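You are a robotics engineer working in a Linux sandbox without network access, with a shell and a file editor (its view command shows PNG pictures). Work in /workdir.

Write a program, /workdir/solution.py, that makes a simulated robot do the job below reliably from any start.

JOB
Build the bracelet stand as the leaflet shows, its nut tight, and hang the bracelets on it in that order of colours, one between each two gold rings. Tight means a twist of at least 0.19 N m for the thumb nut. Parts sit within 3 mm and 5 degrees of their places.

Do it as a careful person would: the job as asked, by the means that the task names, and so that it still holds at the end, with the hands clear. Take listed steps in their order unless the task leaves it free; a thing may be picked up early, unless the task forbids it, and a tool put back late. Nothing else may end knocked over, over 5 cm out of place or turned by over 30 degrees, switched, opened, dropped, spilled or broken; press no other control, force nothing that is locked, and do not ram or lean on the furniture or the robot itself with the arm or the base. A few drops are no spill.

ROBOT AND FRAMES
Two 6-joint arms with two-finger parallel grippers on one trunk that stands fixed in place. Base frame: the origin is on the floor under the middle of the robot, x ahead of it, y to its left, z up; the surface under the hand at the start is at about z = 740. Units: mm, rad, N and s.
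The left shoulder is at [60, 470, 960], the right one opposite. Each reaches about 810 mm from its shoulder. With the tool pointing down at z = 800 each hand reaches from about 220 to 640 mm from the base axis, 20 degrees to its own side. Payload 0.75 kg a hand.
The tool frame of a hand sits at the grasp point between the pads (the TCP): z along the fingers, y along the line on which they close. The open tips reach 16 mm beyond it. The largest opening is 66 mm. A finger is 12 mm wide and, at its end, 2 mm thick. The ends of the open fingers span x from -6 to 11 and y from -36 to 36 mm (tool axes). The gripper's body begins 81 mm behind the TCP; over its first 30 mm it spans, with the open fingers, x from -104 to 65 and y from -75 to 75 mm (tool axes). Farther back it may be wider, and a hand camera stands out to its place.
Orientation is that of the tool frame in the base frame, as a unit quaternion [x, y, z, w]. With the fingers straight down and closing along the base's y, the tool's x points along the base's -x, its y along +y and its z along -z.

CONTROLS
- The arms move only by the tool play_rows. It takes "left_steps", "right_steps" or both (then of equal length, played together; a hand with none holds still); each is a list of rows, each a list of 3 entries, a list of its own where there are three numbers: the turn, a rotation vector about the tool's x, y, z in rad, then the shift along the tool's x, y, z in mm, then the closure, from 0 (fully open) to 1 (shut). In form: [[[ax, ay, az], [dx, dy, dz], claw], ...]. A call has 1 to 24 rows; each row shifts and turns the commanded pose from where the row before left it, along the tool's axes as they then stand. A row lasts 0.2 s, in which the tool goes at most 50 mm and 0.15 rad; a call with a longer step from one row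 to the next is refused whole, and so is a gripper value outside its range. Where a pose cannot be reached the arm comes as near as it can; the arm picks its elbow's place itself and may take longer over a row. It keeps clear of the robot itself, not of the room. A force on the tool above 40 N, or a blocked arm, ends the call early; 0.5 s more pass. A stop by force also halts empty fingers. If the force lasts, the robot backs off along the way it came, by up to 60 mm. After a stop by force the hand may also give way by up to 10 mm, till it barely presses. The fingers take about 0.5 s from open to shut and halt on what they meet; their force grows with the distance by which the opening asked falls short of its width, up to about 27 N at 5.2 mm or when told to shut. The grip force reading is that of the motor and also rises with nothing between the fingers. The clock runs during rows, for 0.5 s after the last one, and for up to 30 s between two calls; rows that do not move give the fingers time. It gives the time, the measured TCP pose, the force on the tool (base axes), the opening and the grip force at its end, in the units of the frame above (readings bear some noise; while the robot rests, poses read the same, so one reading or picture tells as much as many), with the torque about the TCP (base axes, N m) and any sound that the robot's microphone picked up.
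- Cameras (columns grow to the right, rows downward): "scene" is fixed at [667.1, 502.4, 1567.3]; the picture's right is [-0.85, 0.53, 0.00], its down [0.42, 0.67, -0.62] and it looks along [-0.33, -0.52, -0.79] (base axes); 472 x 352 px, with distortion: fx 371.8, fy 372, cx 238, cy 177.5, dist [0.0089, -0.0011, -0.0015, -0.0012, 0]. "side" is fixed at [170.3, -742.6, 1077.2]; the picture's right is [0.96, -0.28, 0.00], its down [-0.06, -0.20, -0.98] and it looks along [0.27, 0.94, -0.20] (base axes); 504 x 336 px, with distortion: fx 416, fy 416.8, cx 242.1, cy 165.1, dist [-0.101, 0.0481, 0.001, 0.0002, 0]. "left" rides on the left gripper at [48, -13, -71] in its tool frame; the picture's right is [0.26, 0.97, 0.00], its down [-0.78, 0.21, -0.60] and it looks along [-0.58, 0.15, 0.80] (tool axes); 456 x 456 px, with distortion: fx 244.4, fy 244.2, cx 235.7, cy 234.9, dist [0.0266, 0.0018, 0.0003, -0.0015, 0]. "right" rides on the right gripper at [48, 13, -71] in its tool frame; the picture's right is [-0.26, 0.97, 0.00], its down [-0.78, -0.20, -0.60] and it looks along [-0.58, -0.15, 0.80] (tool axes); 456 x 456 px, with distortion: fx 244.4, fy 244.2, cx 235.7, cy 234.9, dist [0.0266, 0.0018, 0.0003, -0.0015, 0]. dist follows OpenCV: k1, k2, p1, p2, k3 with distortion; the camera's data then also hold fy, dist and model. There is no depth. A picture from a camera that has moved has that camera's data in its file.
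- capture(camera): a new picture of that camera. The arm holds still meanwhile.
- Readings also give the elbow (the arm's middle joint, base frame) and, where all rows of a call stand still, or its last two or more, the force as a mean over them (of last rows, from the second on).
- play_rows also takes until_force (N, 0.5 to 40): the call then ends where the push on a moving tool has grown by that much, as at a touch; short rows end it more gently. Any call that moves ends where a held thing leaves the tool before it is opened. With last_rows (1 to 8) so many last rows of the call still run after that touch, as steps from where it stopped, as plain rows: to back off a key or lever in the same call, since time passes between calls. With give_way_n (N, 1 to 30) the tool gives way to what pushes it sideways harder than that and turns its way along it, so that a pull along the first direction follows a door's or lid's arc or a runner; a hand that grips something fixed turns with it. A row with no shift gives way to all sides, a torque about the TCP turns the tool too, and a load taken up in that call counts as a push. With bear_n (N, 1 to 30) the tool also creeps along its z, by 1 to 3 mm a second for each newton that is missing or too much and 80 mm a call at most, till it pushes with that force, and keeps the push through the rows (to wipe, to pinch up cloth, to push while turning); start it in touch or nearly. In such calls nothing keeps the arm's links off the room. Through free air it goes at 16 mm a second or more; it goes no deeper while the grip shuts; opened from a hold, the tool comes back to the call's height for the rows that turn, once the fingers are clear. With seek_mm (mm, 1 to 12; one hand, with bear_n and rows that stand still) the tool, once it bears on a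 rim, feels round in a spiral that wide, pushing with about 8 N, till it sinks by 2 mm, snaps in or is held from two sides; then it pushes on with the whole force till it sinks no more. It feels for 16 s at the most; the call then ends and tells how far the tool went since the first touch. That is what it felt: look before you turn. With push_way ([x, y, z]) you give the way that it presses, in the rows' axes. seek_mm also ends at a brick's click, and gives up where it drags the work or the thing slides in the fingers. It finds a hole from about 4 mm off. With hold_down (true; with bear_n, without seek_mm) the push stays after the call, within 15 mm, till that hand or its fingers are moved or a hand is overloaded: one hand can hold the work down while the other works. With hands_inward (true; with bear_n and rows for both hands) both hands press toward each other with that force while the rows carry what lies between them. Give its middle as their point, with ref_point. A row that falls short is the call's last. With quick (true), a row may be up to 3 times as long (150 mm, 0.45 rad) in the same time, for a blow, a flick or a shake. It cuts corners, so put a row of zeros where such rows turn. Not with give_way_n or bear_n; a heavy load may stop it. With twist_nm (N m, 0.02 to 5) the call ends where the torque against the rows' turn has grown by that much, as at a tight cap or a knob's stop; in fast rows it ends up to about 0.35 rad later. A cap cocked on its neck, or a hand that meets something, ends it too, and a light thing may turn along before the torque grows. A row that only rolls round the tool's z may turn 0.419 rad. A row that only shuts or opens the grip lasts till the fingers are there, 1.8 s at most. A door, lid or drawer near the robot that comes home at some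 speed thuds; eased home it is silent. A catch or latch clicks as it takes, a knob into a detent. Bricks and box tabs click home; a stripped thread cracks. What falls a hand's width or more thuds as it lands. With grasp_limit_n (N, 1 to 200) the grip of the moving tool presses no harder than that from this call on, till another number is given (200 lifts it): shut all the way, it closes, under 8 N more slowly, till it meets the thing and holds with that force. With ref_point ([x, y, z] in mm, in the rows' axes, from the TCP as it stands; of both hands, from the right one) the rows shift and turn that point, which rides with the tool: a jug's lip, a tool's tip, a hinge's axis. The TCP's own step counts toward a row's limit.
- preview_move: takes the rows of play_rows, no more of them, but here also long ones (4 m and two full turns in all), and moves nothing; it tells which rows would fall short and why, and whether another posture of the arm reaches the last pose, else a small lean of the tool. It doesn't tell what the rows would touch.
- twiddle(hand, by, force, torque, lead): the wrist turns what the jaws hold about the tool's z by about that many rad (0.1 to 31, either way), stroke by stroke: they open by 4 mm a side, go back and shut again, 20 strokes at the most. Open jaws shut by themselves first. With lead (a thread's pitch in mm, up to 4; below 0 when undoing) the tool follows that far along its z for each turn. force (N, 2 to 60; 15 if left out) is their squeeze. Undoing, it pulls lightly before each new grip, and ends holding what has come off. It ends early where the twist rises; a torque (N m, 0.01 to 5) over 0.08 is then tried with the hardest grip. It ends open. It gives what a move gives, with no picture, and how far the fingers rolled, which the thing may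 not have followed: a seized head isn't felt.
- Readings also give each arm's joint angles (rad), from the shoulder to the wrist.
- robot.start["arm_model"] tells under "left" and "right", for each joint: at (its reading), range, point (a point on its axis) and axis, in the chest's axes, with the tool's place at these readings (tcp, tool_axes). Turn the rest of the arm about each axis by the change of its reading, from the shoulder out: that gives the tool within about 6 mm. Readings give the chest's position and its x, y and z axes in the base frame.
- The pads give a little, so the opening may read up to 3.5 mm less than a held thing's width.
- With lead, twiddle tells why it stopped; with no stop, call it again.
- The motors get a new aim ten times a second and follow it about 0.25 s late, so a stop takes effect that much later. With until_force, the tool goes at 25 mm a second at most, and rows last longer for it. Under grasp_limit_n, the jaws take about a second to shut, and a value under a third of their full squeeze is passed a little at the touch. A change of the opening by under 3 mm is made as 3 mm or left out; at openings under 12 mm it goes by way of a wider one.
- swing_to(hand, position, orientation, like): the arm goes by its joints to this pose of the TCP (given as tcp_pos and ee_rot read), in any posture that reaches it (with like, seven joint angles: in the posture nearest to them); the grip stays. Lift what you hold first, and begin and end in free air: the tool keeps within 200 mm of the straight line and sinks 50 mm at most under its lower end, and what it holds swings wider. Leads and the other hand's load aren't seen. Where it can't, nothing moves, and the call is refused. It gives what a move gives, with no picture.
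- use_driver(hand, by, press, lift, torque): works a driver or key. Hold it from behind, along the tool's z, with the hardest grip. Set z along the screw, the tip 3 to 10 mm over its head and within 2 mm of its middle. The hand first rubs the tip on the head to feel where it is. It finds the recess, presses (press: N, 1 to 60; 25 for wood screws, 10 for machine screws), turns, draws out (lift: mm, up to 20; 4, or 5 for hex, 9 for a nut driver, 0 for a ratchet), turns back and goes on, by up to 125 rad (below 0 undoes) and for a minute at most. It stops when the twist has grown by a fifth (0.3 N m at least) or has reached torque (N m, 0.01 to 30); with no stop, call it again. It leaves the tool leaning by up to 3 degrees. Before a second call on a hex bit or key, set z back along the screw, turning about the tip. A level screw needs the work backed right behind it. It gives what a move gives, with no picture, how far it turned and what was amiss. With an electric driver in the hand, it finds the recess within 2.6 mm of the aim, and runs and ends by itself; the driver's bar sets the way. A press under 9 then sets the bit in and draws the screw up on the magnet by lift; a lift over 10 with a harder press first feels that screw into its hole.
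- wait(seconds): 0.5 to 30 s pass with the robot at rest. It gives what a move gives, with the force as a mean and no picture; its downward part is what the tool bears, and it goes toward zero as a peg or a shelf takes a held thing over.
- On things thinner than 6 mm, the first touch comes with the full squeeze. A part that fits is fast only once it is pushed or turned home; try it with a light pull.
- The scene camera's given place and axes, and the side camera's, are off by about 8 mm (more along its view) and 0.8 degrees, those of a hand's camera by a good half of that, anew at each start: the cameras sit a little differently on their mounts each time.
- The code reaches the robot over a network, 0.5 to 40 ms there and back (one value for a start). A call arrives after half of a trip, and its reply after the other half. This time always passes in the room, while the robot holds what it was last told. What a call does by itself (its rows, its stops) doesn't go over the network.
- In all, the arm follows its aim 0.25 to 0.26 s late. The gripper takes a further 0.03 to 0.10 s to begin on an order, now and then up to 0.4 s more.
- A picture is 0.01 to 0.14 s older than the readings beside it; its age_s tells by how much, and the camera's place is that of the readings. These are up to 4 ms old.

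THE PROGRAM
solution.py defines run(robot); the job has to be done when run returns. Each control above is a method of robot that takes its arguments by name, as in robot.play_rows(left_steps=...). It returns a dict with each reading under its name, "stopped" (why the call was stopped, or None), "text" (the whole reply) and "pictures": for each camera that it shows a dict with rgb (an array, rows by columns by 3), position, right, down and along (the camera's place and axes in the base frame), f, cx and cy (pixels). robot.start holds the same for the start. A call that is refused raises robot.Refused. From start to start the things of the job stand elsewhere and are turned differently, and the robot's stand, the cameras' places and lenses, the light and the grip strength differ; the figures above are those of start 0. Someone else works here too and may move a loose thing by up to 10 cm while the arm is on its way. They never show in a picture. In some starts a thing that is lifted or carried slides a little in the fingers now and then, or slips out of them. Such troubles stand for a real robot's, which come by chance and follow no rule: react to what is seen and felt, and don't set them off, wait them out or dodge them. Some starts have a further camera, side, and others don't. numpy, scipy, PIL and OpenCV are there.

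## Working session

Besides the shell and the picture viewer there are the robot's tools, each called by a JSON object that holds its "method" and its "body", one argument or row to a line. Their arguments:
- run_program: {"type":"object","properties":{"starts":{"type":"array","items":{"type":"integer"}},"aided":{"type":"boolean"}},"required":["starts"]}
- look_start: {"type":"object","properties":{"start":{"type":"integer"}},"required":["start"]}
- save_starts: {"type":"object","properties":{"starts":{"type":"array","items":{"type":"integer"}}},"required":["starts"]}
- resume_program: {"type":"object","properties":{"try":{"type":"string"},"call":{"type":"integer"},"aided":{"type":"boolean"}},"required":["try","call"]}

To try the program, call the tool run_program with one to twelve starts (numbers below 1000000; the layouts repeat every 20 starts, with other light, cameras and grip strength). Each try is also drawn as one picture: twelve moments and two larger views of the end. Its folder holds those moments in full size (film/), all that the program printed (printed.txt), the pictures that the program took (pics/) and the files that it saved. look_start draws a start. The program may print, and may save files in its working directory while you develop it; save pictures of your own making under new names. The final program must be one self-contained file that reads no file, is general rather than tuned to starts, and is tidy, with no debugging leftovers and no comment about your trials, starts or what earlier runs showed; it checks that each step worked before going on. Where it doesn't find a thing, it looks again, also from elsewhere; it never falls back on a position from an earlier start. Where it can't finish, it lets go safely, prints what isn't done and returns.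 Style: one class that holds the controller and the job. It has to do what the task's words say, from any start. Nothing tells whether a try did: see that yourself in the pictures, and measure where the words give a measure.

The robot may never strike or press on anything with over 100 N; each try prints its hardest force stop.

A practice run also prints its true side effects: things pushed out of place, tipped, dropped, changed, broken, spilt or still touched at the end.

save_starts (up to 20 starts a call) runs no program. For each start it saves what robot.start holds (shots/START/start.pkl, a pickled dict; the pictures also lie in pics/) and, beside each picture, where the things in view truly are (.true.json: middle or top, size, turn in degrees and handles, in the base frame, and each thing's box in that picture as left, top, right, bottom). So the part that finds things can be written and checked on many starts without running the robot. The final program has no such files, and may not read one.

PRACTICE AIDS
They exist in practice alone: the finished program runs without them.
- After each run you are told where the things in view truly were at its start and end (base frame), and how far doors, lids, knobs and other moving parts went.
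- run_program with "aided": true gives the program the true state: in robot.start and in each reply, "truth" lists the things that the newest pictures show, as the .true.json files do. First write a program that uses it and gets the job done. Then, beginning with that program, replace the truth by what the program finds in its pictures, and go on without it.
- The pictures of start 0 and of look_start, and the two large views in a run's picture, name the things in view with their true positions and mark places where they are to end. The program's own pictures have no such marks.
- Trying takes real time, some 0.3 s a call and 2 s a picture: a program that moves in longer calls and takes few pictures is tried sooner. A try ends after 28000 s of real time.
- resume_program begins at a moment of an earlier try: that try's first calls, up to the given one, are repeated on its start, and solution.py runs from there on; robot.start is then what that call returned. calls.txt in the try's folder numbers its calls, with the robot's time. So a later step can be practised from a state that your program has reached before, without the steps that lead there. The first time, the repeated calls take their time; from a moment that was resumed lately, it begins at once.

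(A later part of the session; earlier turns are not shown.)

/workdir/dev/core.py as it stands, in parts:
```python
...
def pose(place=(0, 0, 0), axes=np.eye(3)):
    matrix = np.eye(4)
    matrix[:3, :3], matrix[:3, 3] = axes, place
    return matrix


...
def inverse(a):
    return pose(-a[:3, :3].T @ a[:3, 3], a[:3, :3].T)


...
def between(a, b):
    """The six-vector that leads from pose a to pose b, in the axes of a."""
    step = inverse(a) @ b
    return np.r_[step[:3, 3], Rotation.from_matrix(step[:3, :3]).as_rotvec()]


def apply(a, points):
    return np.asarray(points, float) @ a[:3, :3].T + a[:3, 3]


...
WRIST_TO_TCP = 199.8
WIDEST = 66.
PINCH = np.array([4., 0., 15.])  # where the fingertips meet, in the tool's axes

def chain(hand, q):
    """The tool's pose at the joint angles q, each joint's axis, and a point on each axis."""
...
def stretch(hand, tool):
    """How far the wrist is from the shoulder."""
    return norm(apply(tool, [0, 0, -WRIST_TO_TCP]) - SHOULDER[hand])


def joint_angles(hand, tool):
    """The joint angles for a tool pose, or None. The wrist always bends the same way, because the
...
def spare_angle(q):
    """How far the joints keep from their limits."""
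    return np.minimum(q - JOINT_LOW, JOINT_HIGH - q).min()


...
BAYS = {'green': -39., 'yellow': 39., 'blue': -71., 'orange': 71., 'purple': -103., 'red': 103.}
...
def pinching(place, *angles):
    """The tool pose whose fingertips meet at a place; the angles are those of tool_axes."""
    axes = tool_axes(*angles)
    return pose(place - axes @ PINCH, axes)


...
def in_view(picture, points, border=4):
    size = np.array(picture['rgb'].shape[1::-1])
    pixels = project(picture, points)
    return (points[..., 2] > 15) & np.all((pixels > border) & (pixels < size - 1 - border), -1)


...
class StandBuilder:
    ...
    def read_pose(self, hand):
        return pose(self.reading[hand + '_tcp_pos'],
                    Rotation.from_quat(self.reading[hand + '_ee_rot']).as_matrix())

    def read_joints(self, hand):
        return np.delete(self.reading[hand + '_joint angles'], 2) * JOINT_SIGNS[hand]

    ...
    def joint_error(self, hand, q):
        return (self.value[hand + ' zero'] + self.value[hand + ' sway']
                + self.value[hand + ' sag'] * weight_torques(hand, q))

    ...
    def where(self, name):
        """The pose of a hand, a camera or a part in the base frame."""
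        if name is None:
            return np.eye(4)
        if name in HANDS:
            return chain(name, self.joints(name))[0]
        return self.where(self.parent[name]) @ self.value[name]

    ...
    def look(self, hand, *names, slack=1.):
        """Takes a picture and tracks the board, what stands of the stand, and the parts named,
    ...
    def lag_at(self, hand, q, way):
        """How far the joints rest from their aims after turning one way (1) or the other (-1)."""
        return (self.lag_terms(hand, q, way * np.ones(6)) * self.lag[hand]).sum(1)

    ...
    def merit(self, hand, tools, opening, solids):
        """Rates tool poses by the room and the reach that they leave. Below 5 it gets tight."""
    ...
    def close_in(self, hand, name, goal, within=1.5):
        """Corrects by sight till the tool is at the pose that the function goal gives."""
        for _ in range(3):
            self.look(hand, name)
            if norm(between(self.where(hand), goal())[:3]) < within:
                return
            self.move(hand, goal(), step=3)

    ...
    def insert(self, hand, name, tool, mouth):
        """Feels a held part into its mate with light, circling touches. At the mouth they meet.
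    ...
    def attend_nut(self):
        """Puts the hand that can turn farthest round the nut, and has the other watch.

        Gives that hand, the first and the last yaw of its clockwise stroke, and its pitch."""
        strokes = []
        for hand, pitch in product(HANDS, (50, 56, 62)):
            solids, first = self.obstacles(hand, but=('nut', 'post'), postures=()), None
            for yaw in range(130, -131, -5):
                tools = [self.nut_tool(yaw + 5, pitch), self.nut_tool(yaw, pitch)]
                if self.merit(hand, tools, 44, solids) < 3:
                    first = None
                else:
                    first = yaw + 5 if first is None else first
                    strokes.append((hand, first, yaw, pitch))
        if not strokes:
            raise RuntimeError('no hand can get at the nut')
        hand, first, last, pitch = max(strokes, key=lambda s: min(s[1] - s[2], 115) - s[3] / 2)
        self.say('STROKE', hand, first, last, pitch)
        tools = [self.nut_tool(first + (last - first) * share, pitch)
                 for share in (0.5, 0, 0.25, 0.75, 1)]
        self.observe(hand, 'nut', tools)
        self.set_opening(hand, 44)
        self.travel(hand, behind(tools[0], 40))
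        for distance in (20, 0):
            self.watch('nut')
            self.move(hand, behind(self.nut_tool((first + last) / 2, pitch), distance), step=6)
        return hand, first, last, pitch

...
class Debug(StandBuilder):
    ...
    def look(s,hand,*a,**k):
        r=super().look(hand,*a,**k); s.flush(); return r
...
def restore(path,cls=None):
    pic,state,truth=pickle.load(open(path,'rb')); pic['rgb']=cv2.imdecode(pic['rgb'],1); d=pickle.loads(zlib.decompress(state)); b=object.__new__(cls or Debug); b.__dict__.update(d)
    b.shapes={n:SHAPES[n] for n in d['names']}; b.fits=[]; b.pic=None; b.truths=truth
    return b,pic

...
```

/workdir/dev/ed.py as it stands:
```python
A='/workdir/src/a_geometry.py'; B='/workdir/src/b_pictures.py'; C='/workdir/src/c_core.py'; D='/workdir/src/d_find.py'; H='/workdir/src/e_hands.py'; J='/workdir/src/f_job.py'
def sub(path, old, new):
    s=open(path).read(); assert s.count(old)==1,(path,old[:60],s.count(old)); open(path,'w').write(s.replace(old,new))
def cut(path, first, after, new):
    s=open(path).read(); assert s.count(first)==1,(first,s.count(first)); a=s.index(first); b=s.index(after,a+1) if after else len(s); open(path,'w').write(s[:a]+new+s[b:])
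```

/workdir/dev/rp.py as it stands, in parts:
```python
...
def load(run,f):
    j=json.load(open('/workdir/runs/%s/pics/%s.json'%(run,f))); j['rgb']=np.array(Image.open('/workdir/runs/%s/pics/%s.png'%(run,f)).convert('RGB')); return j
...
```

{"method": "run_program", "body": {
  "starts": [221,41],
  "aided": true
}}

```text
start 221: the program ran to its end; ended at 788 s after 488 calls; force stops 0; side effects: none; picture: runs/067_start221/film.png
truly, at the start (base frame, mm): square post middle [638.0, -175.0, 846.0], turned -90.0 degrees; square sleeve middle [370.0, 42.0, 748.0], turned 132.0 degrees; velvet bar middle [430.0, 35.0, 780.0], turned -90.0 degrees; bead bracelet middle [527.0, 230.0, 792.0], turned -178.0 degrees; bead bracelet middle [527.0, -210.0, 792.0], turned -178.0 degrees; bead bracelet middle [527.0, -110.0, 792.0], turned -178.0 degrees; bead bracelet middle [527.0, 280.0, 792.0], turned -178.0 degrees; bead bracelet middle [527.0, 180.0, 792.0], turned -178.0 degrees; bead bracelet middle [527.0, -160.0, 792.0], turned -178.0 degrees; thumb nut middle [631.0, 245.0, 760.0], turned -30.0 degrees; bracelet board middle [535.0, 35.0, 761.0], turned -90.0 degrees; marble foot middle [595.0, 35.0, 765.0], turned -90.0 degrees
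truly, at the end (base frame, mm): square post middle [595.0, 35.0, 850.0], turned -91.0 degrees; square sleeve middle [595.0, 35.0, 786.0], turned 89.0 degrees; velvet bar middle [595.0, 35.0, 913.0], turned -90.0 degrees; bead bracelet middle [527.0, 231.0, 792.0], turned -90.0 degrees; bead bracelet middle [527.0, -209.0, 792.0], turned -90.0 degrees; bead bracelet middle [527.0, -109.0, 792.0], turned -90.0 degrees; bead bracelet middle [527.0, 281.0, 792.0], turned -90.0 degrees; bead bracelet middle [527.0, 181.0, 792.0], turned -90.0 degrees; bead bracelet middle [527.0, -159.0, 792.0], turned -90.0 degrees; thumb nut middle [595.0, 35.0, 941.0], turned 31.0 degrees; bracelet board middle [535.0, 35.0, 761.0], turned -90.0 degrees; marble foot middle [595.0, 35.0, 765.0], turned -90.0 degrees; bracelet stand leaflet middle [825.0, -4.0, 873.0], turned -84.0 degrees
enough nut done
cpu 52.299883044

start 41: the program ran to its end; ended at 1109 s after 595 calls; force stops 0; side effects: none; picture: runs/067_start41/film.png
truly, at the start (base frame, mm): square post middle [638.0, -175.0, 846.0], turned -90.0 degrees; square sleeve middle [370.0, 42.0, 748.0], turned 132.0 degrees; velvet bar middle [430.0, 35.0, 780.0], turned -90.0 degrees; bead bracelet middle [527.0, 230.0, 792.0], turned -178.0 degrees; bead bracelet middle [527.0, -210.0, 792.0], turned -178.0 degrees; bead bracelet middle [527.0, -110.0, 792.0], turned -178.0 degrees; bead bracelet middle [527.0, 280.0, 792.0], turned -178.0 degrees; bead bracelet middle [527.0, 180.0, 792.0], turned -178.0 degrees; bead bracelet middle [527.0, -160.0, 792.0], turned -178.0 degrees; thumb nut middle [631.0, 245.0, 760.0], turned -30.0 degrees; bracelet board middle [535.0, 35.0, 761.0],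 turned -90.0 degrees; marble foot middle [595.0, 35.0, 765.0], turned -90.0 degrees
truly, at the end (base frame, mm): square post middle [595.0, 35.0, 850.0], turned -90.0 degrees; square sleeve middle [595.0, 35.0, 786.0], turned 179.0 degrees; velvet bar middle [595.0, 35.0, 913.0], turned -90.0 degrees; bead bracelet middle [527.0, 229.0, 792.0], turned 90.0 degrees; bead bracelet middle [527.0, -211.0, 792.0], turned 90.0 degrees; bead bracelet middle [527.0, -111.0, 792.0], turned 90.0 degrees; bead bracelet middle [527.0, 279.0, 792.0], turned 90.0 degrees; bead bracelet middle [527.0, 179.0, 792.0], turned 90.0 degrees; bead bracelet middle [527.0, -161.0, 792.0], turned 90.0 degrees; thumb nut middle [595.0, 35.0, 941.0], turned -13.0 degrees; marble foot middle [595.0, 35.0, 765.0], turned -90.0 degrees; bracelet board middle [535.0, 35.0, 761.0], turned -90.0 degrees; bracelet stand leaflet middle [825.0, -4.0, 873.0], turned -84.0 degrees
Mishap: the nut is not where it should be.
[ 416.7] TROUBLE nut the nut is not where it should be ['tighten:2092', 'stroke:2391', 'stroke:2071', 'grip_nut:2397', 'grip_nut:2063']
Mishap: the nut is not where it should be.
[ 613.8] TROUBLE nut the nut is not where it should be ['tighten:2092', 'stroke:2391', 'stroke:2071', 'grip_nut:2397', 'grip_nut:2063']
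enough nut done
cpu 102.092968232
```

```bash
cd /workdir && for r in 067_start221 067_start41; do grep -e TRUE -e STROKE -e FOOT -e TROUBLE runs/$r/log.txt | sed 's/\.0\b//g; s/[,()\x27]//g' | cut -c1-170; grep '  grip' runs/$r/log.txt | awk '{printf "%s/%s ", $(NF-1),$NF}'; echo; done
```

```text
[ 344.8] STROKE left 10 -85 56
[ 650.2] TRUE left 10 -85 56 False [nut [595 35 942] 176 bar [595 35 913] -90 post [595 35 850] -91 foot [595 35 765] -90]
[ 665.5] TRUE left 10 -85 56 False [nut [595 35 942] 84 bar [595 35 913] -91 post [595 35 850] -91 foot [595 35 765] -90]
[ 680.6] TRUE left 10 -85 56 False [nut [595 35 942] -11 bar [595 35 913] -91 post [595 35 850] -91 foot [595 35 765] -90]
[ 695.8] TRUE left 10 -85 56 False [nut [595 35 941] -104 bar [595 35 913] -89 post [595 35 850] -90 foot [595 35 765] -90]
[ 714.3] TRUE left -7.5 -67.5 56 False [nut [595 35 941] -165 bar [595 35 913] -88 post [595 35 850] -91 foot [595 35 765] -90]
[ 730.6] TRUE left -7.5 -67.5 56 False [nut [595 35 941] 137 bar [595 35 913] -89 post [595 35 850] -92 foot [595 35 765] -90]
[ 744] TRUE left -7.5 -67.5 56 False [nut [595 35 941] 78 bar [595 35 913] -89 post [595 35 850] -91 foot [595 35 765] -90]
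[ 758.4] TRUE left -7.5 -67.5 56 False [nut [595 35 941] 36 bar [595 35 913] -90 post [595 35 850] -92 foot [595 35 765] -90]
[ 767.8] TRUE left -7.5 -67.5 56 True [nut [595 35 941] 32 bar [595 35 913] -89 post [595 35 850] -91 foot [595 35 765] -90]
[ 776.9] TRUE left -7.5 -67.5 56 True [nut [595 35 941] 31 bar [595 35 913] -90 post [595 35 850] -91 foot [595 35 765] -90]
[ 788.2] FOOT [59.93 0.08 26.28 -0.03 -0.02 0.03] 0.34 [-0.4 -0.16 134.92 0.1 -0.17 0.33] true [31 -90 -91 -90]
33.0/25.2 33.0/25.9 33.2/25.2 33.4/25.6 33.5/25.9 32.8/24.8 33.0/25.9 33.5/25.6 33.3/25.6 33.1/25.9 33.3/24.8 33.0/25.9 33.0/25.6 33.3/25.2 32.6/25.9 33.0/25.2 33.5/25.6 33.2/25.9 33.1/24.8 33.1/25.9 33.0/25.9 33.1/25.9 33.1/24.8 33.2/25.9 33.2/25.6 33.4/25.2 
[ 388.7] STROKE left 10 -85 56
[ 416.7] TROUBLE nut the nut is not where it should be [tighten:2092 stroke:2391 stroke:2071 grip_nut:2397 grip_nut:2063]
[ 516.5] STROKE left 10 -85 56
[ 613.8] TROUBLE nut the nut is not where it should be [tighten:2092 stroke:2391 stroke:2071 grip_nut:2397 grip_nut:2063]
[ 686] STROKE left 10 -85 56
[ 916.8] TRUE left 10 -85 56 False [nut [595 35 942] 128 bar [595 35 913] -91 post [595 35 850] -91 foot [595 35 765] -90]
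[ 934.3] TRUE left 10 -85 56 False [nut [595 35 942] 33 bar [595 35 913] -91 post [595 35 850] -91 foot [595 35 765] -90]
[ 949.1] TRUE left 10 -85 56 False [nut [595 35 942] -60 bar [595 34 913] -90 post [595 35 850] -90 foot [595 35 765] -90]
[ 966.8] TRUE left -7.5 -67.5 56 False [nut [595 35 942] -120 bar [595 35 913] -91 post [595 35 850] -91 foot [595 35 765] -90]
[ 981.7] TRUE left -7.5 -67.5 56 False [nut [595 35 941] -177 bar [595 35 913] -92 post [595 35 850] -92 foot [595 35 765] -90]
[ 996] TRUE left -7.5 -67.5 56 False [nut [595 35 941] 122 bar [595 35 913] -92 post [595 35 850] -92 foot [595 35 765] -90]
[1008.4] TRUE left -7.5 -67.5 56 False [nut [595 35 941] 63 bar [595 35 913] -92 post [595 35 850] -92 foot [595 35 765] -90]
[1025] TRUE left -7.5 -67.5 56 False [nut [595 35 941] 6 bar [595 35 913] -91 post [595 35 850] -91 foot [595 35 765] -90]
[1039.9] TRUE left -7.5 -67.5 56 False [nut [595 35 941] -14 bar [595 35 913] -91 post [595 35 850] -91 foot [595 35 765] -90]
[1050.9] TRUE left -7.5 -67.5 56 True [nut [595 35 941] -14 bar [595 35 913] -91 post [595 35 850] -91 foot [595 35 765] -90]
[1061.5] TRUE left -7.5 -67.5 56 True [nut [595 35 941] -14 bar [595 35 913] -91 post [595 35 850] -91 foot [595 35 765] -90]
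[1077.3] FOOT [59.79 -0.38 26.25 -0.04 -0.14 -0.23] 0.72 [-0.13 0.49 135.05 -0.16 -0.02 -1.08] true [-14 -91 -91 -90]
[1077.3] STROKE left 10 -85 56
33.2/25.2 32.6/25.8 32.6/25.2 33.3/25.6 32.9/25.8 32.7/25.2 33.1/25.6 33.2/25.8 33.2/25.0 32.6/25.6 33.3/25.6 33.1/25.0 32.9/25.8 32.8/25.6 33.1/25.2 32.5/25.8 33.5/25.2 32.9/25.6 32.3/25.8 32.5/25.8 32.9/25.2 33.0/25.6 33.7/25.8 33.5/25.0 33.1/25.8 32.9/25.2 32.9/25.2 33.0/25.8 
```

```bash
cd /workdir && grep -n -B24 -m1 TROUBLE runs/067_start41/log.txt | cut -c1-190
```

```text
266-[ 384.2]   pic 130 left  board:0.60/57/1,1 bar:0.52/107/3,3 nut:0.41/25/0,0
267-[ 384.2]   pic 131 right bar:0.68/85/2,2 nut:0.57/31/7,7
268-[ 388.7]   move l 9 [579.  79. 986.] e [ -0.   2.  -4.   8.   3. -10.] [ 0.2  0.1 -0.2] F [9.2, -5.5, -0.7]
269-[ 388.7]   pic 132 left  board:0.62/33/0,0 bar:0.55/96/1,1 nut:0.64/36/1,1
270-[ 388.7]   pic 133 right bar:0.69/87/2,2 nut:0.61/38/1,1
271-[ 388.7] LEFT nut [-0.59, 0.06, 33.35, 1.75, 0.2, 126.2]
272-[ 388.7] STROKE left 10 -85 56
273-[ 397.0]   move r 19 [518. -76. 970.] e [ -2.   2.  -6. -15.  -3.  16.] [0.8 0.5 0.3] F [4.9, 3.9, -2.7]
274-[ 397.0] OBSERVER [517.6 -75.6 969.8] [ 5.9  7.8 -1.9]
275-[ 402.1]   move l 14 [561.  61. 982.] e [  1.  -3.   0. -10.   5.   8.] [-0.4  0.7  0.6] F [0.1, -1.1, 2.8]
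276-[ 402.1]   pic 134 left  board:0.40/9/0,0 bar:0.60/145/0,0 nut:0.51/31/3,3
277-[ 402.1]   pic 135 right bar:0.51/96/1,1 post:0.77/21/0,0 nut:0.58/20/3,3
278-[ 404.7]   move l 6 [574.  50. 970.] e [  1.  -1.  -4. -44.   9.  46.] [-1.1 -0.8  0.5] F [-5.9, 4.4, 0.5]
279-[ 404.7]   pic 136 left  board:0.39/10/0,0 bar:0.58/144/0,0 nut:0.56/36/3,3
280-[ 404.7]   pic 137 right bar:0.55/106/1,1 post:0.83/20/0,0 nut:0.59/21/1,1
281-[ 407.1]   move l 6 [588.  41. 959.] e [  0.   0.  -2. -15.   3.  14.] [-0.5 -0.5 -0. ] F [-6.3, 5.1, -0.3]
282-[ 410.3]   move l 11 [590.  35. 961.] e [  1.  18. -42.  -8.   9.  23.] [ 1.7 -1.5  2.3] F [-6.1, 9.3, 0.2]
283-[ 410.3]   pic 138 right bar:0.58/112/0,0 post:0.78/21/1,1 nut:0.52/15/2,2
284-[ 410.3]   pic 139 left  bar:0.56/111/3,3 nut:0.47/31/1,1
285-[ 412.2]   move l 3 [587.  35. 960.] e [ -2.  17. -39.  -8.  16.  17.] [-0.3 -1.5  1.1] F [7.8, -11.3, -0.1]
286-[ 412.2]   pic 140 left  bar:0.59/124/3,3 nut:0.48/29/4,4
287-[ 413.9]   move l 3 [587.  34. 957.] e [ -1.  10. -18.  -6.   5.   8.] [-0.3 -1.5 -1.2] F [8.8, -12.3, -0.8]
288-[ 413.9]   pic 141 left  bar:0.60/133/0,0 nut:0.51/33/7,7
289-[ 415.4]   move l 2 [589.  34. 978.] e [ -2.   5. -68.  -7.  24.  29.] [ 0.7 -1.7 20.2] F [-6.2, 8.7, -0.4]
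290:[ 416.7] TROUBLE nut the nut is not where it should be ['tighten:2092', 'stroke:2391', 'stroke:2071', 'grip_nut:2397', 'grip_nut:2063']
```

```bash
cd /workdir && sed -n 282,292p runs/067_start41/log.txt | cut -c1-200; grep -n -B9 TROUBLE runs/067_start41/log.txt | tail -11 | cut -c1-190; grep TEXT runs/067_start41/log.txt | cut -c1-260 | sort -k3 | uniq -f2 | head; cd dev && python - <<'EOF'
from core import *
for n in (137,138,139,140,141,142):
    b,pic=restore('/workdir/runs/067_start41/p%03d.pkl'%n)
    h='left'; q=b.read_joints(h); a=joint_angles(h,b.aim[h])
    print(n,'read',(q*1000).round(),'err',(b.joint_error(h,q)*1000).round(),'aim',None if a is None else (a*1000).round(),'stretch aim %.1f read %.1f'%(stretch(h,b.aim[h]),stretch(h,b.read_pose(h))),'aim-read',(b.aim[h]-b.read_pose(h))[:3,3],'lag',(b.lag_at(h,q,0)*1000).round())
EOF
```

```text
[ 410.3]   move l 11 [590.  35. 961.] e [  1.  18. -42.  -8.   9.  23.] [ 1.7 -1.5  2.3] F [-6.1, 9.3, 0.2]
[ 410.3]   pic 138 right bar:0.58/112/0,0 post:0.78/21/1,1 nut:0.52/15/2,2
[ 410.3]   pic 139 left  bar:0.56/111/3,3 nut:0.47/31/1,1
[ 412.2]   move l 3 [587.  35. 960.] e [ -2.  17. -39.  -8.  16.  17.] [-0.3 -1.5  1.1] F [7.8, -11.3, -0.1]
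[ 412.2]   pic 140 left  bar:0.59/124/3,3 nut:0.48/29/4,4
[ 413.9]   move l 3 [587.  34. 957.] e [ -1.  10. -18.  -6.   5.   8.] [-0.3 -1.5 -1.2] F [8.8, -12.3, -0.8]
[ 413.9]   pic 141 left  bar:0.60/133/0,0 nut:0.51/33/7,7
[ 415.4]   move l 2 [589.  34. 978.] e [ -2.   5. -68.  -7.  24.  29.] [ 0.7 -1.7 20.2] F [-6.2, 8.7, -0.4]
[ 416.7] TROUBLE nut the nut is not where it should be ['tighten:2092', 'stroke:2391', 'stroke:2071', 'grip_nut:2397', 'grip_nut:2063']
[ 416.7] MARK trouble_nut1 call 269
[ 421.0]   move l 9 [553.  28. 995.] e [ -1.  10. -19.  -2.   9.   6.] [-0.  -1.  -0.4] F [8.2, -11.6, -0.2]
--
348-[ 602.4] stroke False 0 32.78 -0.6 -0.12 ('true', [19.0, -91.0, -91.0, -90.0])
349-[ 607.7]   move l 22 [587.  37. 958.] e [ -0.   9. -23.  -7.  17.  12.] [-0.4  0.8  0.6] F [-6.4, 8.8, -1.3]
350-[ 607.7]   pic 161 right bar:0.58/110/12,12 post:0.77/19/1,1 nut:0.73/18/1,1
351-[ 607.7]   pic 162 left  bar:0.60/132/1,1 nut:0.53/38/3,3
352-[ 609.4]   move l 2 [587.  36. 955.] e [ 0.  5. -5. -2.  6.  1.] [-0.1  0.6 -1.5] F [5.7, -8.3, -1.4]
353-[ 609.4]   pic 163 left  bar:0.58/132/0,0 nut:0.57/38/2,2
354-[ 610.9]   move l 2 [587.  35. 955.] e [-2.  6. -9. -2.  4.  2.] [-0.6 -0.9 -1.5] F [1.6, -2.5, -1.8]
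355-[ 610.9]   pic 164 left  bar:0.57/132/1,1 nut:0.53/34/1,1
356-[ 612.4]   move l 2 [588.  34. 968.] e [ -0.  -2. -27.  -1.   8.  16.] [ 0.7 -0.7 11.3] F [-2.6, 2.8, -2.7]
357:[ 613.8] TROUBLE nut the nut is not where it should be ['tighten:2092', 'stroke:2391', 'stroke:2071', 'grip_nut:2397', 'grip_nut:2063']
[1049.6]   TEXT stopped in row 7 (left hand): the torque grew by the amount asked; the commanded pose is now the measured one
137 read [-714.  583. 1312.  115.  251. -164.] err [ 24.  -4.   4. -43.  25.  79.] aim [-713.  585. 1314.  165.  240. -212.] stretch aim 514.0 read 513.9 aim-read [ 2.5  0.9 -0.2] lag [-1. 14. -4. -7.  7.  5.]
138 read [ -925.  1059.   459.   942.  1166. -1309.] err [ 24.  -5.   4. -43.  27.  79.] aim [ -928.  1042.   499.   956.  1153. -1335.] stretch aim 599.1 read 600.9 aim-read [-1.7 -0.2 -0.7] lag [-0. 17. -6. -7.  2.  7.]
139 read [ -925.  1059.   459.   942.  1166. -1309.] err [ 24.  -5.   4. -43.  27.  79.] aim [ -928.  1042.   499.   956.  1153. -1335.] stretch aim 599.1 read 600.9 aim-read [-1.7 -0.2 -0.7] lag [-0. 17. -6. -7.  2.  7.]
140 read [ -929.  1061.   454.   941.  1176. -1312.] err [ 24.  -4.   4. -43.  28.  79.] aim [ -929.  1009.   505.   958.  1155. -1338.] stretch aim 598.8 read 601.0 aim-read [-1.   0.5 18.7] lag [-1. 17. -7. -7.  2.  7.]
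141 read [ -929.  1058.   469.   942.  1168. -1318.] err [ 24.  -4.   3. -43.  28.  79.] aim [ -926.  1013.   500.   957.  1158. -1336.] stretch aim 599.0 read 599.8 aim-read [ 0.9  2.9 20.4] lag [-1. 18. -7. -8.  1.  7.]
142 read [-358.  353. 1333. -372. 1122.  883.] err [ 24.  -3.   3. -45.  27.  79.] aim [-356.  351. 1335. -366. 1115.  887.] stretch aim 510.6 read 510.4 aim-read [2.  1.2 0.3] lag [ 0. 13. -3. -8.  4.  2.]
```

```bash
cd /workdir && grep -h STROKE runs/065*/log.txt | awk '{print $(NF-3),$(NF-2),$(NF-1),$NF}' | sort | uniq -c; cd dev && python - <<'EOF'
from core import *
for B in ((435,35),(435,85),(485,35),(485,85),(535,35)):
  for pitch in (50,56,62):
    S=[(y,stretch('left',pose((B[0]+60,B[1],944))@pinching((0,0,4),y,pitch)@pose((0,0,5.5)))) for y in range(60,-40,-5)]
    print(B,pitch,' '.join('%d:%.0f'%s for s in S if 560<s[1]<610))
EOF
python - <<'EOF'
import sys; sys.path.insert(0,'/workdir/dev')
from core import *
import glob
R=[]
for f in glob.glob('/workdir/runs/06[457]*/moves.pkl'):
    for hand,q,e,o in pickle.load(open(f,'rb')):
        if o.get('free',True):
            d=chain(hand,q)[0][:3,3]-chain(hand,q-e)[0][:3,3]; R.append((stretch(hand,chain(hand,q-e)[0]),norm(d),d[2]))
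R=np.array(R)
for a,b in ((0,500),(500,540),(540,560),(560,575),(575,585),(585,592),(592,597),(597,610)):
    m=(R[:,0]>=a)&(R[:,0]<b); print(a,b,m.sum(),np.percentile(R[m,1],[50,90,99,100]),'down',R[m,2].min().round(1))
EOF
```

```text
      2 left 10 -85 56
      1 left 15 -100 50
      1 left 25 -85 50
     10 left 25 -90 50
      2 left 30 -85 50
      1 left 40 -75 50
      1 left 45 -70 50
      3 left 5 -85 56
(435, 35) 50 30:607 25:594 20:581 15:568
(435, 35) 56 30:604 25:589 20:575 15:560
(435, 35) 62 30:601 25:586 20:570
(435, 85) 50 45:606 40:592 35:579 30:566
(435, 85) 56 45:605 40:591 35:576 30:562
(435, 85) 62 45:605 40:590 35:574
(485, 35) 50 20:607 15:594 10:582 5:570
(485, 35) 56 20:600 15:586 10:573
(485, 35) 62 20:595 15:579 10:565
(485, 85) 50 35:607 30:594 25:580 20:567
(485, 85) 56 35:603 30:589 25:574
(485, 85) 62 35:600 30:585 25:569
(535, 35) 50 5:600 0:589 -5:580 -10:571 -15:564
(535, 35) 56 10:602 5:589 0:577 -5:567
(535, 35) 62 15:608 10:593 5:580 0:567
0 500 2723 [ 1.6  3.7  6.3 10.4] down -10.3
500 540 618 [ 1.6  3.5  6.3 11. ] down -10.6
540 560 409 [1.7 3.2 5.1 6.1] down -4.8
560 575 201 [1.6 3.4 5.9 7.2] down -6.6
575 585 98 [2.1 4.4 5.8 9.5] down -8.7
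585 592 161 [1.9 4.5 6.1 6.7] down -4.9
592 597 406 [ 1.3  3.3  7.7 12.8] down -7.7
597 610 285 [ 1.4  3.3 13.  20.2] down -12.8
```

```bash
cd /workdir && python - <<'EOF'
exec(open('dev/ed.py').read())
sub(A,"""WIDEST = 66.
""","""EASY_STRETCH = 596.  # beyond it the arm is so straight that it follows its aim poorly
WIDEST = 66.
""")
sub(C,"""            if q is None or q[4] < 0.25 or spare_angle(q) < 0.04 or stretch(hand, tool) > 596 \\
                    or not in_view(picture, apply(inverse(tool @ mount), target), 15).all():
                continue
""","""            if (q is None or q[4] < 0.25 or spare_angle(q) < 0.04
                    or stretch(hand, tool) > EASY_STRETCH
                    or not in_view(picture, apply(inverse(tool @ mount), target), 15).all()):
                continue
""")
sub(J,"""                if self.merit(hand, tools, 44, solids) < 3:
                    first = None
""","""                too_far = any(stretch(hand, tool) > EASY_STRETCH for tool in tools)
                if too_far or self.merit(hand, tools, 44, solids) < 3:
                    first = None
""")
sub(H,'''        """Corrects by sight till the tool is at the pose that the function goal gives."""
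        for _ in range(3):
            self.look(hand, name)
            if norm(between(self.where(hand), goal())[:3]) < within:
''','''        """Corrects by sight till the tool is at the pose that the function goal gives. After a few
        tries it settles for less."""
        for more in (0, 0, 0, 1.5, 2, 3):
            self.look(hand, name)
            if norm(between(self.where(hand), goal())[:3]) < within + more:
''')
EOF
cd dev; python - <<'EOF'
import re,glob,collections
from core import *
# in which steps does the arm work beyond the easy stretch?
C=collections.Counter()
for d in sorted(glob.glob('/workdir/runs/06[45]*')):
    M=pickle.load(open(d+'/moves.pkl','rb')); k=0; last='start'
    for l in open(d+'/log.txt'):
        m=re.match(r'\[ *[\d.]+\] (\w+) ?(\w*)',l)
        if m and m[1] in('PICK','TURN','STROKE','OVER','PUT'): last=m[1]+' '+(m[2] if m[2] not in BAYS else 'ring')
        if '  move' in l:
            hand,q,e,o=M[k]; k+=1
            if stretch(hand,chain(hand,q-e)[0])>597: C[last,int(d.split('start')[1])%20]+=1
print(sorted(C.items()))
EOF
```

```text
[(('STROKE left', 0), 28), (('STROKE left', 1), 111), (('STROKE left', 4), 11), (('STROKE left', 5), 79), (('STROKE left', 7), 20), (('STROKE left', 10), 1), (('STROKE left', 16), 5), (('TURN nut', 1), 5), (('TURN sleeve', 5), 1)]
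```

```bash
cd /workdir && rm -rf runs/067*/pics runs/067*/p[0-9]*.pkl && python dev/final.py && awk 'length>100' solution.py | wc -l; cp solution.py v/final_068.py; rm -rf v/src_068; cp -r src v/src_068; du -sh runs
```

```text
unused {'__init__', 'run', '_'}
undefined {'StandBuilder', 'trouble', 'refusal'}
no such attribute set()
2253 lines
0
1.3G	runs
```

{"method": "run_program", "body": {
  "starts": [232,233,234,235,236,237,238,239,241,245,256,261]
}}

```text
start 232: the program ran to its end; ended at 1322 s after 782 calls; force stops 0; side effects: none; picture: runs/068_start232/film.png
truly, at the start (base frame, mm): square post middle [538.0, -175.0, 846.0], turned -90.0 degrees; square sleeve middle [304.0, 223.0, 760.0], turned -95.0 degrees; velvet bar middle [330.0, 35.0, 780.0], turned -90.0 degrees; bead bracelet middle [427.0, 230.0, 792.0], turned -171.0 degrees; bead bracelet middle [427.0, -210.0, 792.0], turned -171.0 degrees; bead bracelet middle [427.0, -110.0, 792.0], turned -171.0 degrees; bead bracelet middle [427.0, 280.0, 792.0], turned -171.0 degrees; bead bracelet middle [427.0, 180.0, 792.0], turned -171.0 degrees; bead bracelet middle [427.0, -160.0, 792.0], turned -171.0 degrees; thumb nut middle [520.0, 263.0, 760.0], turned 146.0 degrees; bracelet board middle [435.0, 35.0, 761.0], turned -90.0 degrees; marble foot middle [495.0, 35.0, 765.0], turned -90.0 degrees
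truly, at the end (base frame, mm): square post middle [495.0, 35.0, 850.0], turned -91.0 degrees; square sleeve middle [495.0, 36.0, 786.0], turned -1.0 degrees; velvet bar middle [495.0, 35.0, 913.0], turned -90.0 degrees; bead bracelet middle [494.0, 138.0, 905.0], turned 2.0 degrees; bead bracelet middle [495.0, 106.0, 905.0], turned 180.0 degrees; bead bracelet middle [495.0, 74.0, 905.0], turned -179.0 degrees; bead bracelet middle [496.0, -4.0, 905.0], turned 180.0 degrees; bead bracelet middle [495.0, -36.0, 905.0], turned 180.0 degrees; bead bracelet middle [496.0, -69.0, 905.0], turned -1.0 degrees; thumb nut middle [495.0, 35.0, 941.0], turned -166.0 degrees

start 233: the program ran to its end; ended at 1222 s after 702 calls; force stops 0; side effects: none; picture: runs/068_start233/film.png
truly, at the start (base frame, mm): square post middle [538.0, -175.0, 846.0], turned -90.0 degrees; square sleeve middle [514.0, 320.0, 760.0], turned -81.0 degrees; velvet bar middle [330.0, 35.0, 780.0], turned -90.0 degrees; bead bracelet middle [427.0, 230.0, 792.0], turned -172.0 degrees; bead bracelet middle [427.0, -210.0, 792.0], turned -172.0 degrees; bead bracelet middle [427.0, -110.0, 792.0], turned -172.0 degrees; bead bracelet middle [427.0, 280.0, 792.0], turned -172.0 degrees; bead bracelet middle [427.0, 180.0, 792.0], turned -172.0 degrees; bead bracelet middle [427.0, -160.0, 792.0], turned -172.0 degrees; thumb nut middle [535.0, 260.0, 760.0], turned 90.0 degrees; bracelet board middle [435.0, 35.0, 761.0], turned -90.0 degrees; marble foot middle [495.0, 35.0, 765.0], turned -90.0 degrees; bracelet stand leaflet middle [706.0, 86.0, 873.0], turned -92.0 degrees
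truly, at the end (base frame, mm): square post middle [495.0, 35.0, 850.0], turned -91.0 degrees; square sleeve middle [495.0, 35.0, 786.0], turned -1.0 degrees; velvet bar middle [495.0, 35.0, 913.0], turned -89.0 degrees; bead bracelet middle [493.0, 139.0, 905.0], turned 1.0 degrees; bead bracelet middle [493.0, 107.0, 905.0], turned -178.0 degrees; bead bracelet middle [494.0, 74.0, 905.0], turned -179.0 degrees; bead bracelet middle [496.0, -4.0, 905.0], turned -180.0 degrees; bead bracelet middle [496.0, -36.0, 905.0], turned 179.0 degrees; bead bracelet middle [496.0, -68.0, 905.0], turned 0.0 degrees; thumb nut middle [495.0, 35.0, 941.0], turned 125.0 degrees

start 234: the program ran to its end; ended at 1188 s after 702 calls; force stops 0; side effects: none; picture: runs/068_start234/film.png
truly, at the start (base frame, mm): square post middle [538.0, -175.0, 846.0], turned -90.0 degrees; square sleeve middle [583.0, 50.0, 757.0], turned -139.0 degrees; velvet bar middle [330.0, 35.0, 780.0], turned -90.0 degrees; bead bracelet middle [427.0, 230.0, 792.0], turned -177.0 degrees; bead bracelet middle [427.0, -210.0, 792.0], turned -177.0 degrees; bead bracelet middle [427.0, -110.0, 792.0], turned -177.0 degrees; bead bracelet middle [427.0, 280.0, 792.0], turned -177.0 degrees; bead bracelet middle [427.0, 180.0, 792.0], turned -177.0 degrees; bead bracelet middle [427.0, -160.0, 792.0], turned -177.0 degrees; thumb nut middle [535.0, 260.0, 760.0], turned 90.0 degrees; bracelet board middle [435.0, 35.0, 761.0], turned -90.0 degrees; marble foot middle [495.0, 35.0, 765.0], turned -90.0 degrees; bracelet stand leaflet middle [727.0, 38.0, 873.0], turned -92.0 degrees
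truly, at the end (base frame, mm): square post middle [495.0, 35.0, 850.0], turned -90.0 degrees; square sleeve middle [495.0, 35.0, 786.0], turned -91.0 degrees; velvet bar middle [495.0, 35.0, 913.0], turned -90.0 degrees; bead bracelet middle [495.0, 139.0, 905.0], turned 1.0 degrees; bead bracelet middle [495.0, 107.0, 905.0], turned -179.0 degrees; bead bracelet middle [495.0, 74.0, 905.0], turned -179.0 degrees; bead bracelet middle [495.0, -4.0, 905.0], turned 179.0 degrees; bead bracelet middle [495.0, -36.0, 905.0], turned 179.0 degrees; bead bracelet middle [495.0, -68.0, 905.0], turned -1.0 degrees; thumb nut middle [495.0, 35.0, 941.0], turned 145.0 degrees

start 235: the program ran to its end; ended at 1217 s after 712 calls; force stops 0; side effects: none; picture: runs/068_start235/film.png
truly, at the start (base frame, mm): square post middle [538.0, -175.0, 846.0], turned -90.0 degrees; square sleeve middle [573.0, 333.0, 755.0], turned -19.0 degrees; velvet bar middle [330.0, 35.0, 780.0], turned -90.0 degrees; bead bracelet middle [427.0, 230.0, 792.0], turned -173.0 degrees; bead bracelet middle [427.0, -210.0, 792.0], turned -173.0 degrees; bead bracelet middle [427.0, -110.0, 792.0], turned -173.0 degrees; bead bracelet middle [427.0, 280.0, 792.0], turned -173.0 degrees; bead bracelet middle [427.0, 180.0, 792.0], turned -173.0 degrees; bead bracelet middle [427.0, -160.0, 792.0], turned -173.0 degrees; thumb nut middle [535.0, 260.0, 760.0], turned 90.0 degrees; bracelet board middle [435.0, 35.0, 761.0], turned -90.0 degrees; marble foot middle [495.0, 35.0, 765.0], turned -90.0 degrees; bracelet stand leaflet middle [732.0, 100.0, 873.0], turned -88.0 degrees
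truly, at the end (base frame, mm): square post middle [495.0, 35.0, 850.0], turned -91.0 degrees; square sleeve middle [495.0, 35.0, 786.0], turned -91.0 degrees; velvet bar middle [495.0, 35.0, 913.0], turned -91.0 degrees; bead bracelet middle [496.0, 138.0, 905.0], turned -1.0 degrees; bead bracelet middle [496.0, 105.0, 905.0], turned -180.0 degrees; bead bracelet middle [496.0, 74.0, 905.0], turned -179.0 degrees; bead bracelet middle [495.0, -4.0, 905.0], turned 179.0 degrees; bead bracelet middle [494.0, -38.0, 905.0], turned 179.0 degrees; bead bracelet middle [494.0, -70.0, 905.0], turned -4.0 degrees; thumb nut middle [495.0, 35.0, 941.0], turned 133.0 degrees; oil vial middle [445.0, -645.0, 774.0], turned -90.0 degrees

start 236: the program ran to its end; ended at 1427 s after 852 calls; force stops 0; side effects: none; picture: runs/068_start236/film.png
truly, at the start (base frame, mm): square post middle [638.0, -175.0, 846.0], turned -90.0 degrees; square sleeve middle [371.0, 32.0, 748.0], turned 61.0 degrees; velvet bar middle [430.0, 35.0, 780.0], turned -90.0 degrees; bead bracelet middle [527.0, 230.0, 792.0], turned -178.0 degrees; bead bracelet middle [527.0, -210.0, 792.0], turned -178.0 degrees; bead bracelet middle [527.0, -110.0, 792.0], turned -178.0 degrees; bead bracelet middle [527.0, 280.0, 792.0], turned -178.0 degrees; bead bracelet middle [527.0, 180.0, 792.0], turned -178.0 degrees; bead bracelet middle [527.0, -160.0, 792.0], turned -178.0 degrees; thumb nut middle [635.0, 260.0, 760.0], turned 90.0 degrees; bracelet board middle [535.0, 35.0, 761.0], turned -90.0 degrees; marble foot middle [595.0, 35.0, 765.0], turned -90.0 degrees; oil vial middle [545.0, -645.0, 774.0], turned -90.0 degrees
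truly, at the end (base frame, mm): square post middle [595.0, 35.0, 850.0], turned -90.0 degrees; square sleeve middle [595.0, 35.0, 786.0], turned 89.0 degrees; velvet bar middle [595.0, 35.0, 913.0], turned -90.0 degrees; bead bracelet middle [596.0, 139.0, 905.0], turned 1.0 degrees; bead bracelet middle [596.0, 107.0, 905.0], turned -180.0 degrees; bead bracelet middle [596.0, 74.0, 905.0], turned -179.0 degrees; bead bracelet middle [595.0, -3.0, 905.0], turned 179.0 degrees; bead bracelet middle [595.0, -37.0, 905.0], turned 179.0 degrees; bead bracelet middle [594.0, -68.0, 905.0], turned -1.0 degrees; thumb nut middle [595.0, 35.0, 941.0], turned 155.0 degrees

start 237: the program ran to its end; ended at 1391 s after 808 calls; force stops 0; side effects: none; picture: runs/068_start237/film.png
truly, at the start (base frame, mm): square post middle [538.0, -175.0, 846.0], turned -90.0 degrees; square sleeve middle [477.0, 345.0, 748.0], turned 176.0 degrees; velvet bar middle [330.0, 35.0, 780.0], turned -90.0 degrees; bead bracelet middle [427.0, 230.0, 792.0], turned -177.0 degrees; bead bracelet middle [427.0, -210.0, 792.0], turned -177.0 degrees; bead bracelet middle [427.0, -110.0, 792.0], turned -177.0 degrees; bead bracelet middle [427.0, 280.0, 792.0], turned -177.0 degrees; bead bracelet middle [427.0, 180.0, 792.0], turned -177.0 degrees; bead bracelet middle [427.0, -160.0, 792.0], turned -177.0 degrees; thumb nut middle [554.0, 276.0, 760.0], turned 72.0 degrees; bracelet board middle [435.0, 35.0, 761.0], turned -90.0 degrees; marble foot middle [495.0, 35.0, 765.0], turned -90.0 degrees
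truly, at the end (base frame, mm): square post middle [495.0, 35.0, 850.0], turned -91.0 degrees; square sleeve middle [495.0, 35.0, 786.0], turned -91.0 degrees; velvet bar middle [495.0, 35.0, 913.0], turned -90.0 degrees; bead bracelet middle [495.0, 139.0, 905.0], turned 1.0 degrees; bead bracelet middle [494.0, 107.0, 905.0], turned -179.0 degrees; bead bracelet middle [495.0, 74.0, 905.0], turned -179.0 degrees; bead bracelet middle [496.0, -4.0, 905.0], turned 180.0 degrees; bead bracelet middle [495.0, -37.0, 905.0], turned 179.0 degrees; bead bracelet middle [496.0, -69.0, 905.0], turned -2.0 degrees; thumb nut middle [495.0, 35.0, 941.0], turned 102.0 degrees
Mishap: the blue is not where it should be.

start 238: the program ran to its end; ended at 1182 s after 679 calls; force stops 0; side effects: none; picture: runs/068_start238/film.png
truly, at the start (base frame, mm): square post middle [538.0, -125.0, 846.0], turned -90.0 degrees; square sleeve middle [533.0, 256.0, 760.0], turned -105.0 degrees; velvet bar middle [330.0, 85.0, 780.0], turned -90.0 degrees; bead bracelet middle [427.0, 280.0, 792.0], turned -174.0 degrees; bead bracelet middle [427.0, -160.0, 792.0], turned -174.0 degrees; bead bracelet middle [427.0, -60.0, 792.0], turned -174.0 degrees; bead bracelet middle [427.0, 330.0, 792.0], turned -174.0 degrees; bead bracelet middle [427.0, 230.0, 792.0], turned -174.0 degrees; bead bracelet middle [427.0, -110.0, 792.0], turned -174.0 degrees; thumb nut middle [535.0, 310.0, 760.0], turned 90.0 degrees; bracelet board middle [435.0, 85.0, 761.0], turned -90.0 degrees; marble foot middle [495.0, 85.0, 765.0], turned -90.0 degrees
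truly, at the end (base frame, mm): square post middle [495.0, 85.0, 850.0], turned -91.0 degrees; square sleeve middle [495.0, 85.0, 786.0], turned -1.0 degrees; velvet bar middle [495.0, 85.0, 913.0], turned -91.0 degrees; bead bracelet middle [497.0, 189.0, 905.0], turned 0.0 degrees; bead bracelet middle [496.0, 156.0, 905.0], turned 179.0 degrees; bead bracelet middle [497.0, 123.0, 905.0], turned -1.0 degrees; bead bracelet middle [495.0, 46.0, 905.0], turned -1.0 degrees; bead bracelet middle [495.0, 13.0, 905.0], turned -1.0 degrees; bead bracelet middle [494.0, -19.0, 905.0], turned -3.0 degrees; thumb nut middle [495.0, 85.0, 941.0], turned 128.0 degrees; oil vial middle [445.0, -595.0, 774.0], turned -90.0 degrees; bracelet board middle [435.0, 85.0, 761.0], turned -90.0 degrees; marble foot middle [495.0, 85.0, 765.0], turned -90.0 degrees; polish bottle middle [545.0, -560.0, 781.0], turned -90.0 degrees

start 239: the program ran to its end; ended at 1152 s after 647 calls; force stops 0; side effects: none; picture: runs/068_start239/film.png
truly, at the start (base frame, mm): square post middle [538.0, -175.0, 846.0], turned -90.0 degrees; square sleeve middle [509.0, 350.0, 748.0], turned 143.0 degrees; velvet bar middle [330.0, 35.0, 780.0], turned -90.0 degrees; bead bracelet middle [427.0, 230.0, 792.0], turned -177.0 degrees; bead bracelet middle [427.0, -210.0, 792.0], turned -177.0 degrees; bead bracelet middle [427.0, -110.0, 792.0], turned -177.0 degrees; bead bracelet middle [427.0, 280.0, 792.0], turned -177.0 degrees; bead bracelet middle [427.0, 180.0, 792.0], turned -177.0 degrees; bead bracelet middle [427.0, -160.0, 792.0], turned -177.0 degrees; thumb nut middle [518.0, 278.0, 760.0], turned -109.0 degrees; bracelet board middle [435.0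, 35.0, 761.0], turned -90.0 degrees; marble foot middle [495.0, 35.0, 765.0], turned -90.0 degrees; bracelet stand leaflet middle [728.0, -47.0, 873.0], turned -84.0 degrees
truly, at the end (base frame, mm): square post middle [495.0, 35.0, 850.0], turned -91.0 degrees; square sleeve middle [495.0, 35.0, 786.0], turned 89.0 degrees; velvet bar middle [495.0, 35.0, 913.0], turned -91.0 degrees; bead bracelet middle [496.0, 139.0, 905.0], turned -1.0 degrees; bead bracelet middle [495.0, 107.0, 905.0], turned -180.0 degrees; bead bracelet middle [496.0, 74.0, 905.0], turned -180.0 degrees; bead bracelet middle [495.0, -4.0, 905.0], turned 179.0 degrees; bead bracelet middle [494.0, -36.0, 905.0], turned 179.0 degrees; bead bracelet middle [493.0, -69.0, 905.0], turned -2.0 degrees; thumb nut middle [495.0, 35.0, 941.0], turned -59.0 degrees

start 241: the program ran to its end; ended at 591 s after 302 calls; force stops 0; side effects: tbar bar is still touched; picture: runs/068_start241/film.png
truly, at the start (base frame, mm): square post middle [638.0, -175.0, 846.0], turned -90.0 degrees; square sleeve middle [370.0, 42.0, 748.0], turned 132.0 degrees; velvet bar middle [430.0, 35.0, 780.0], turned -90.0 degrees; bead bracelet middle [527.0, 230.0, 792.0], turned -178.0 degrees; bead bracelet middle [527.0, -210.0, 792.0], turned -178.0 degrees; bead bracelet middle [527.0, -110.0, 792.0], turned -178.0 degrees; bead bracelet middle [527.0, 280.0, 792.0], turned -178.0 degrees; bead bracelet middle [527.0, 180.0, 792.0], turned -178.0 degrees; bead bracelet middle [527.0, -160.0, 792.0], turned -178.0 degrees; thumb nut middle [631.0, 245.0, 760.0], turned -30.0 degrees; bracelet board middle [535.0, 35.0, 761.0], turned -90.0 degrees; marble foot middle [595.0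, 35.0, 765.0], turned -90.0 degrees
truly, at the end (base frame, mm): square post middle [594.0, 35.0, 850.0], turned -90.0 degrees; square sleeve middle [594.0, 35.0, 786.0], turned 90.0 degrees; velvet bar middle [582.0, 37.0, 989.0], turned -105.0 degrees; bead bracelet middle [527.0, 231.0, 792.0], turned -90.0 degrees; bead bracelet middle [527.0, -209.0, 792.0], turned -90.0 degrees; bead bracelet middle [527.0, -109.0, 792.0], turned -90.0 degrees; bead bracelet middle [527.0, 281.0, 792.0], turned -90.0 degrees; bead bracelet middle [527.0, 181.0, 792.0], turned -90.0 degrees; bead bracelet middle [527.0, -159.0, 792.0], turned -90.0 degrees; thumb nut middle [631.0, 245.0, 760.0], turned -30.0 degrees; marble foot middle [594.0, 35.0, 765.0], turned -90.0 degrees; bracelet board middle [535.0, 35.0, 761.0], turned -90.0 degrees; bracelet stand leaflet middle [825.0, -4.0, 873.0], turned -84.0 degrees
Mishap: the bar is not where it should be.
Mishap: the bar is not where it should be.
Mishap: the bar is not where it should be.
Mishap: a place is out of reach.
Mishap: the bar is not where it should be.
Mishap: the bar is not where it should be.
Mishap: the bar is not where it should be.
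Mishap: the bar is not where it should be.
Stopped: the bar is not where it should be. Not done: setting the bar on the post, screwing the nut tight, hanging the green bracelet, hanging the yellow bracelet, hanging the blue bracelet, hanging the orange bracelet, hanging the purple bracelet, hanging the red bracelet, looking the stand over.

start 245: the program ran to its end; ended at 1540 s after 859 calls; force stops 0; side effects: none; picture: runs/068_start245/film.png
truly, at the start (base frame, mm): square post middle [638.0, -175.0, 846.0], turned -90.0 degrees; square sleeve middle [564.0, 356.0, 748.0], turned 64.0 degrees; velvet bar middle [430.0, 35.0, 780.0], turned -90.0 degrees; bead bracelet middle [527.0, 230.0, 792.0], turned -178.0 degrees; bead bracelet middle [527.0, -210.0, 792.0], turned -178.0 degrees; bead bracelet middle [527.0, -110.0, 792.0], turned -178.0 degrees; bead bracelet middle [527.0, 280.0, 792.0], turned -178.0 degrees; bead bracelet middle [527.0, 180.0, 792.0], turned -178.0 degrees; bead bracelet middle [527.0, -160.0, 792.0], turned -178.0 degrees; thumb nut middle [635.0, 260.0, 760.0], turned 90.0 degrees; bracelet board middle [535.0, 35.0, 761.0], turned -90.0 degrees; marble foot middle [595.0, 35.0, 765.0], turned -90.0 degrees
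truly, at the end (base frame, mm): square post middle [595.0, 35.0, 850.0], turned -90.0 degrees; square sleeve middle [595.0, 35.0, 786.0], turned 88.0 degrees; velvet bar middle [595.0, 35.0, 913.0], turned -91.0 degrees; bead bracelet middle [596.0, 139.0, 905.0], turned 0.0 degrees; bead bracelet middle [596.0, 106.0, 905.0], turned 180.0 degrees; bead bracelet middle [596.0, 74.0, 905.0], turned 179.0 degrees; bead bracelet middle [594.0, -3.0, 905.0], turned 179.0 degrees; bead bracelet middle [594.0, -35.0, 905.0], turned 178.0 degrees; bead bracelet middle [592.0, -69.0, 905.0], turned -2.0 degrees; thumb nut middle [595.0, 35.0, 941.0], turned 120.0 degrees

start 256: the program ran to its end; ended at 1372 s after 792 calls; force stops 0; side effects: none; picture: runs/068_start256/film.png
truly, at the start (base frame, mm): square post middle [638.0, -175.0, 846.0], turned -90.0 degrees; square sleeve middle [371.0, 32.0, 748.0], turned 61.0 degrees; velvet bar middle [430.0, 35.0, 780.0], turned -90.0 degrees; bead bracelet middle [527.0, 230.0, 792.0], turned -178.0 degrees; bead bracelet middle [527.0, -210.0, 792.0], turned -178.0 degrees; bead bracelet middle [527.0, -110.0, 792.0], turned -178.0 degrees; bead bracelet middle [527.0, 280.0, 792.0], turned -178.0 degrees; bead bracelet middle [527.0, 180.0, 792.0], turned -178.0 degrees; bead bracelet middle [527.0, -160.0, 792.0], turned -178.0 degrees; thumb nut middle [635.0, 260.0, 760.0], turned 90.0 degrees; bracelet board middle [535.0, 35.0, 761.0], turned -90.0 degrees; marble foot middle [595.0, 35.0, 765.0], turned -90.0 degrees
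truly, at the end (base frame, mm): square post middle [594.0, 35.0, 850.0], turned -93.0 degrees; square sleeve middle [594.0, 35.0, 786.0], turned 88.0 degrees; velvet bar middle [594.0, 35.0, 913.0], turned -91.0 degrees; bead bracelet middle [595.0, 140.0, 905.0], turned 0.0 degrees; bead bracelet middle [595.0, 107.0, 905.0], turned 179.0 degrees; bead bracelet middle [595.0, 75.0, 905.0], turned 180.0 degrees; bead bracelet middle [593.0, -3.0, 905.0], turned 179.0 degrees; bead bracelet middle [593.0, -35.0, 905.0], turned 178.0 degrees; bead bracelet middle [592.0, -69.0, 905.0], turned -2.0 degrees; thumb nut middle [594.0, 35.0, 941.0], turned 129.0 degrees

start 261: the program ran to its end; ended at 1579 s after 842 calls; force stops 0; side effects: none; picture: runs/068_start261/film.png
truly, at the start (base frame, mm): square post middle [638.0, -175.0, 846.0], turned -90.0 degrees; square sleeve middle [370.0, 42.0, 748.0], turned 132.0 degrees; velvet bar middle [430.0, 35.0, 780.0], turned -90.0 degrees; bead bracelet middle [527.0, 230.0, 792.0], turned -178.0 degrees; bead bracelet middle [527.0, -210.0, 792.0], turned -178.0 degrees; bead bracelet middle [527.0, -110.0, 792.0], turned -178.0 degrees; bead bracelet middle [527.0, 280.0, 792.0], turned -178.0 degrees; bead bracelet middle [527.0, 180.0, 792.0], turned -178.0 degrees; bead bracelet middle [527.0, -160.0, 792.0], turned -178.0 degrees; thumb nut middle [631.0, 245.0, 760.0], turned -30.0 degrees; bracelet board middle [535.0, 35.0, 761.0], turned -90.0 degrees; marble foot middle [595.0, 35.0, 765.0], turned -90.0 degrees
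truly, at the end (base frame, mm): square post middle [594.0, 35.0, 850.0], turned -91.0 degrees; square sleeve middle [594.0, 35.0, 786.0], turned 178.0 degrees; velvet bar middle [595.0, 35.0, 913.0], turned -91.0 degrees; bead bracelet middle [596.0, 138.0, 905.0], turned -1.0 degrees; bead bracelet middle [596.0, 106.0, 905.0], turned 180.0 degrees; bead bracelet middle [596.0, 75.0, 905.0], turned -180.0 degrees; bead bracelet middle [595.0, -4.0, 905.0], turned 178.0 degrees; bead bracelet middle [594.0, -36.0, 905.0], turned 179.0 degrees; bead bracelet middle [593.0, -69.0, 905.0], turned -2.0 degrees; thumb nut middle [594.0, 35.0, 941.0], turned 4.0 degrees
```

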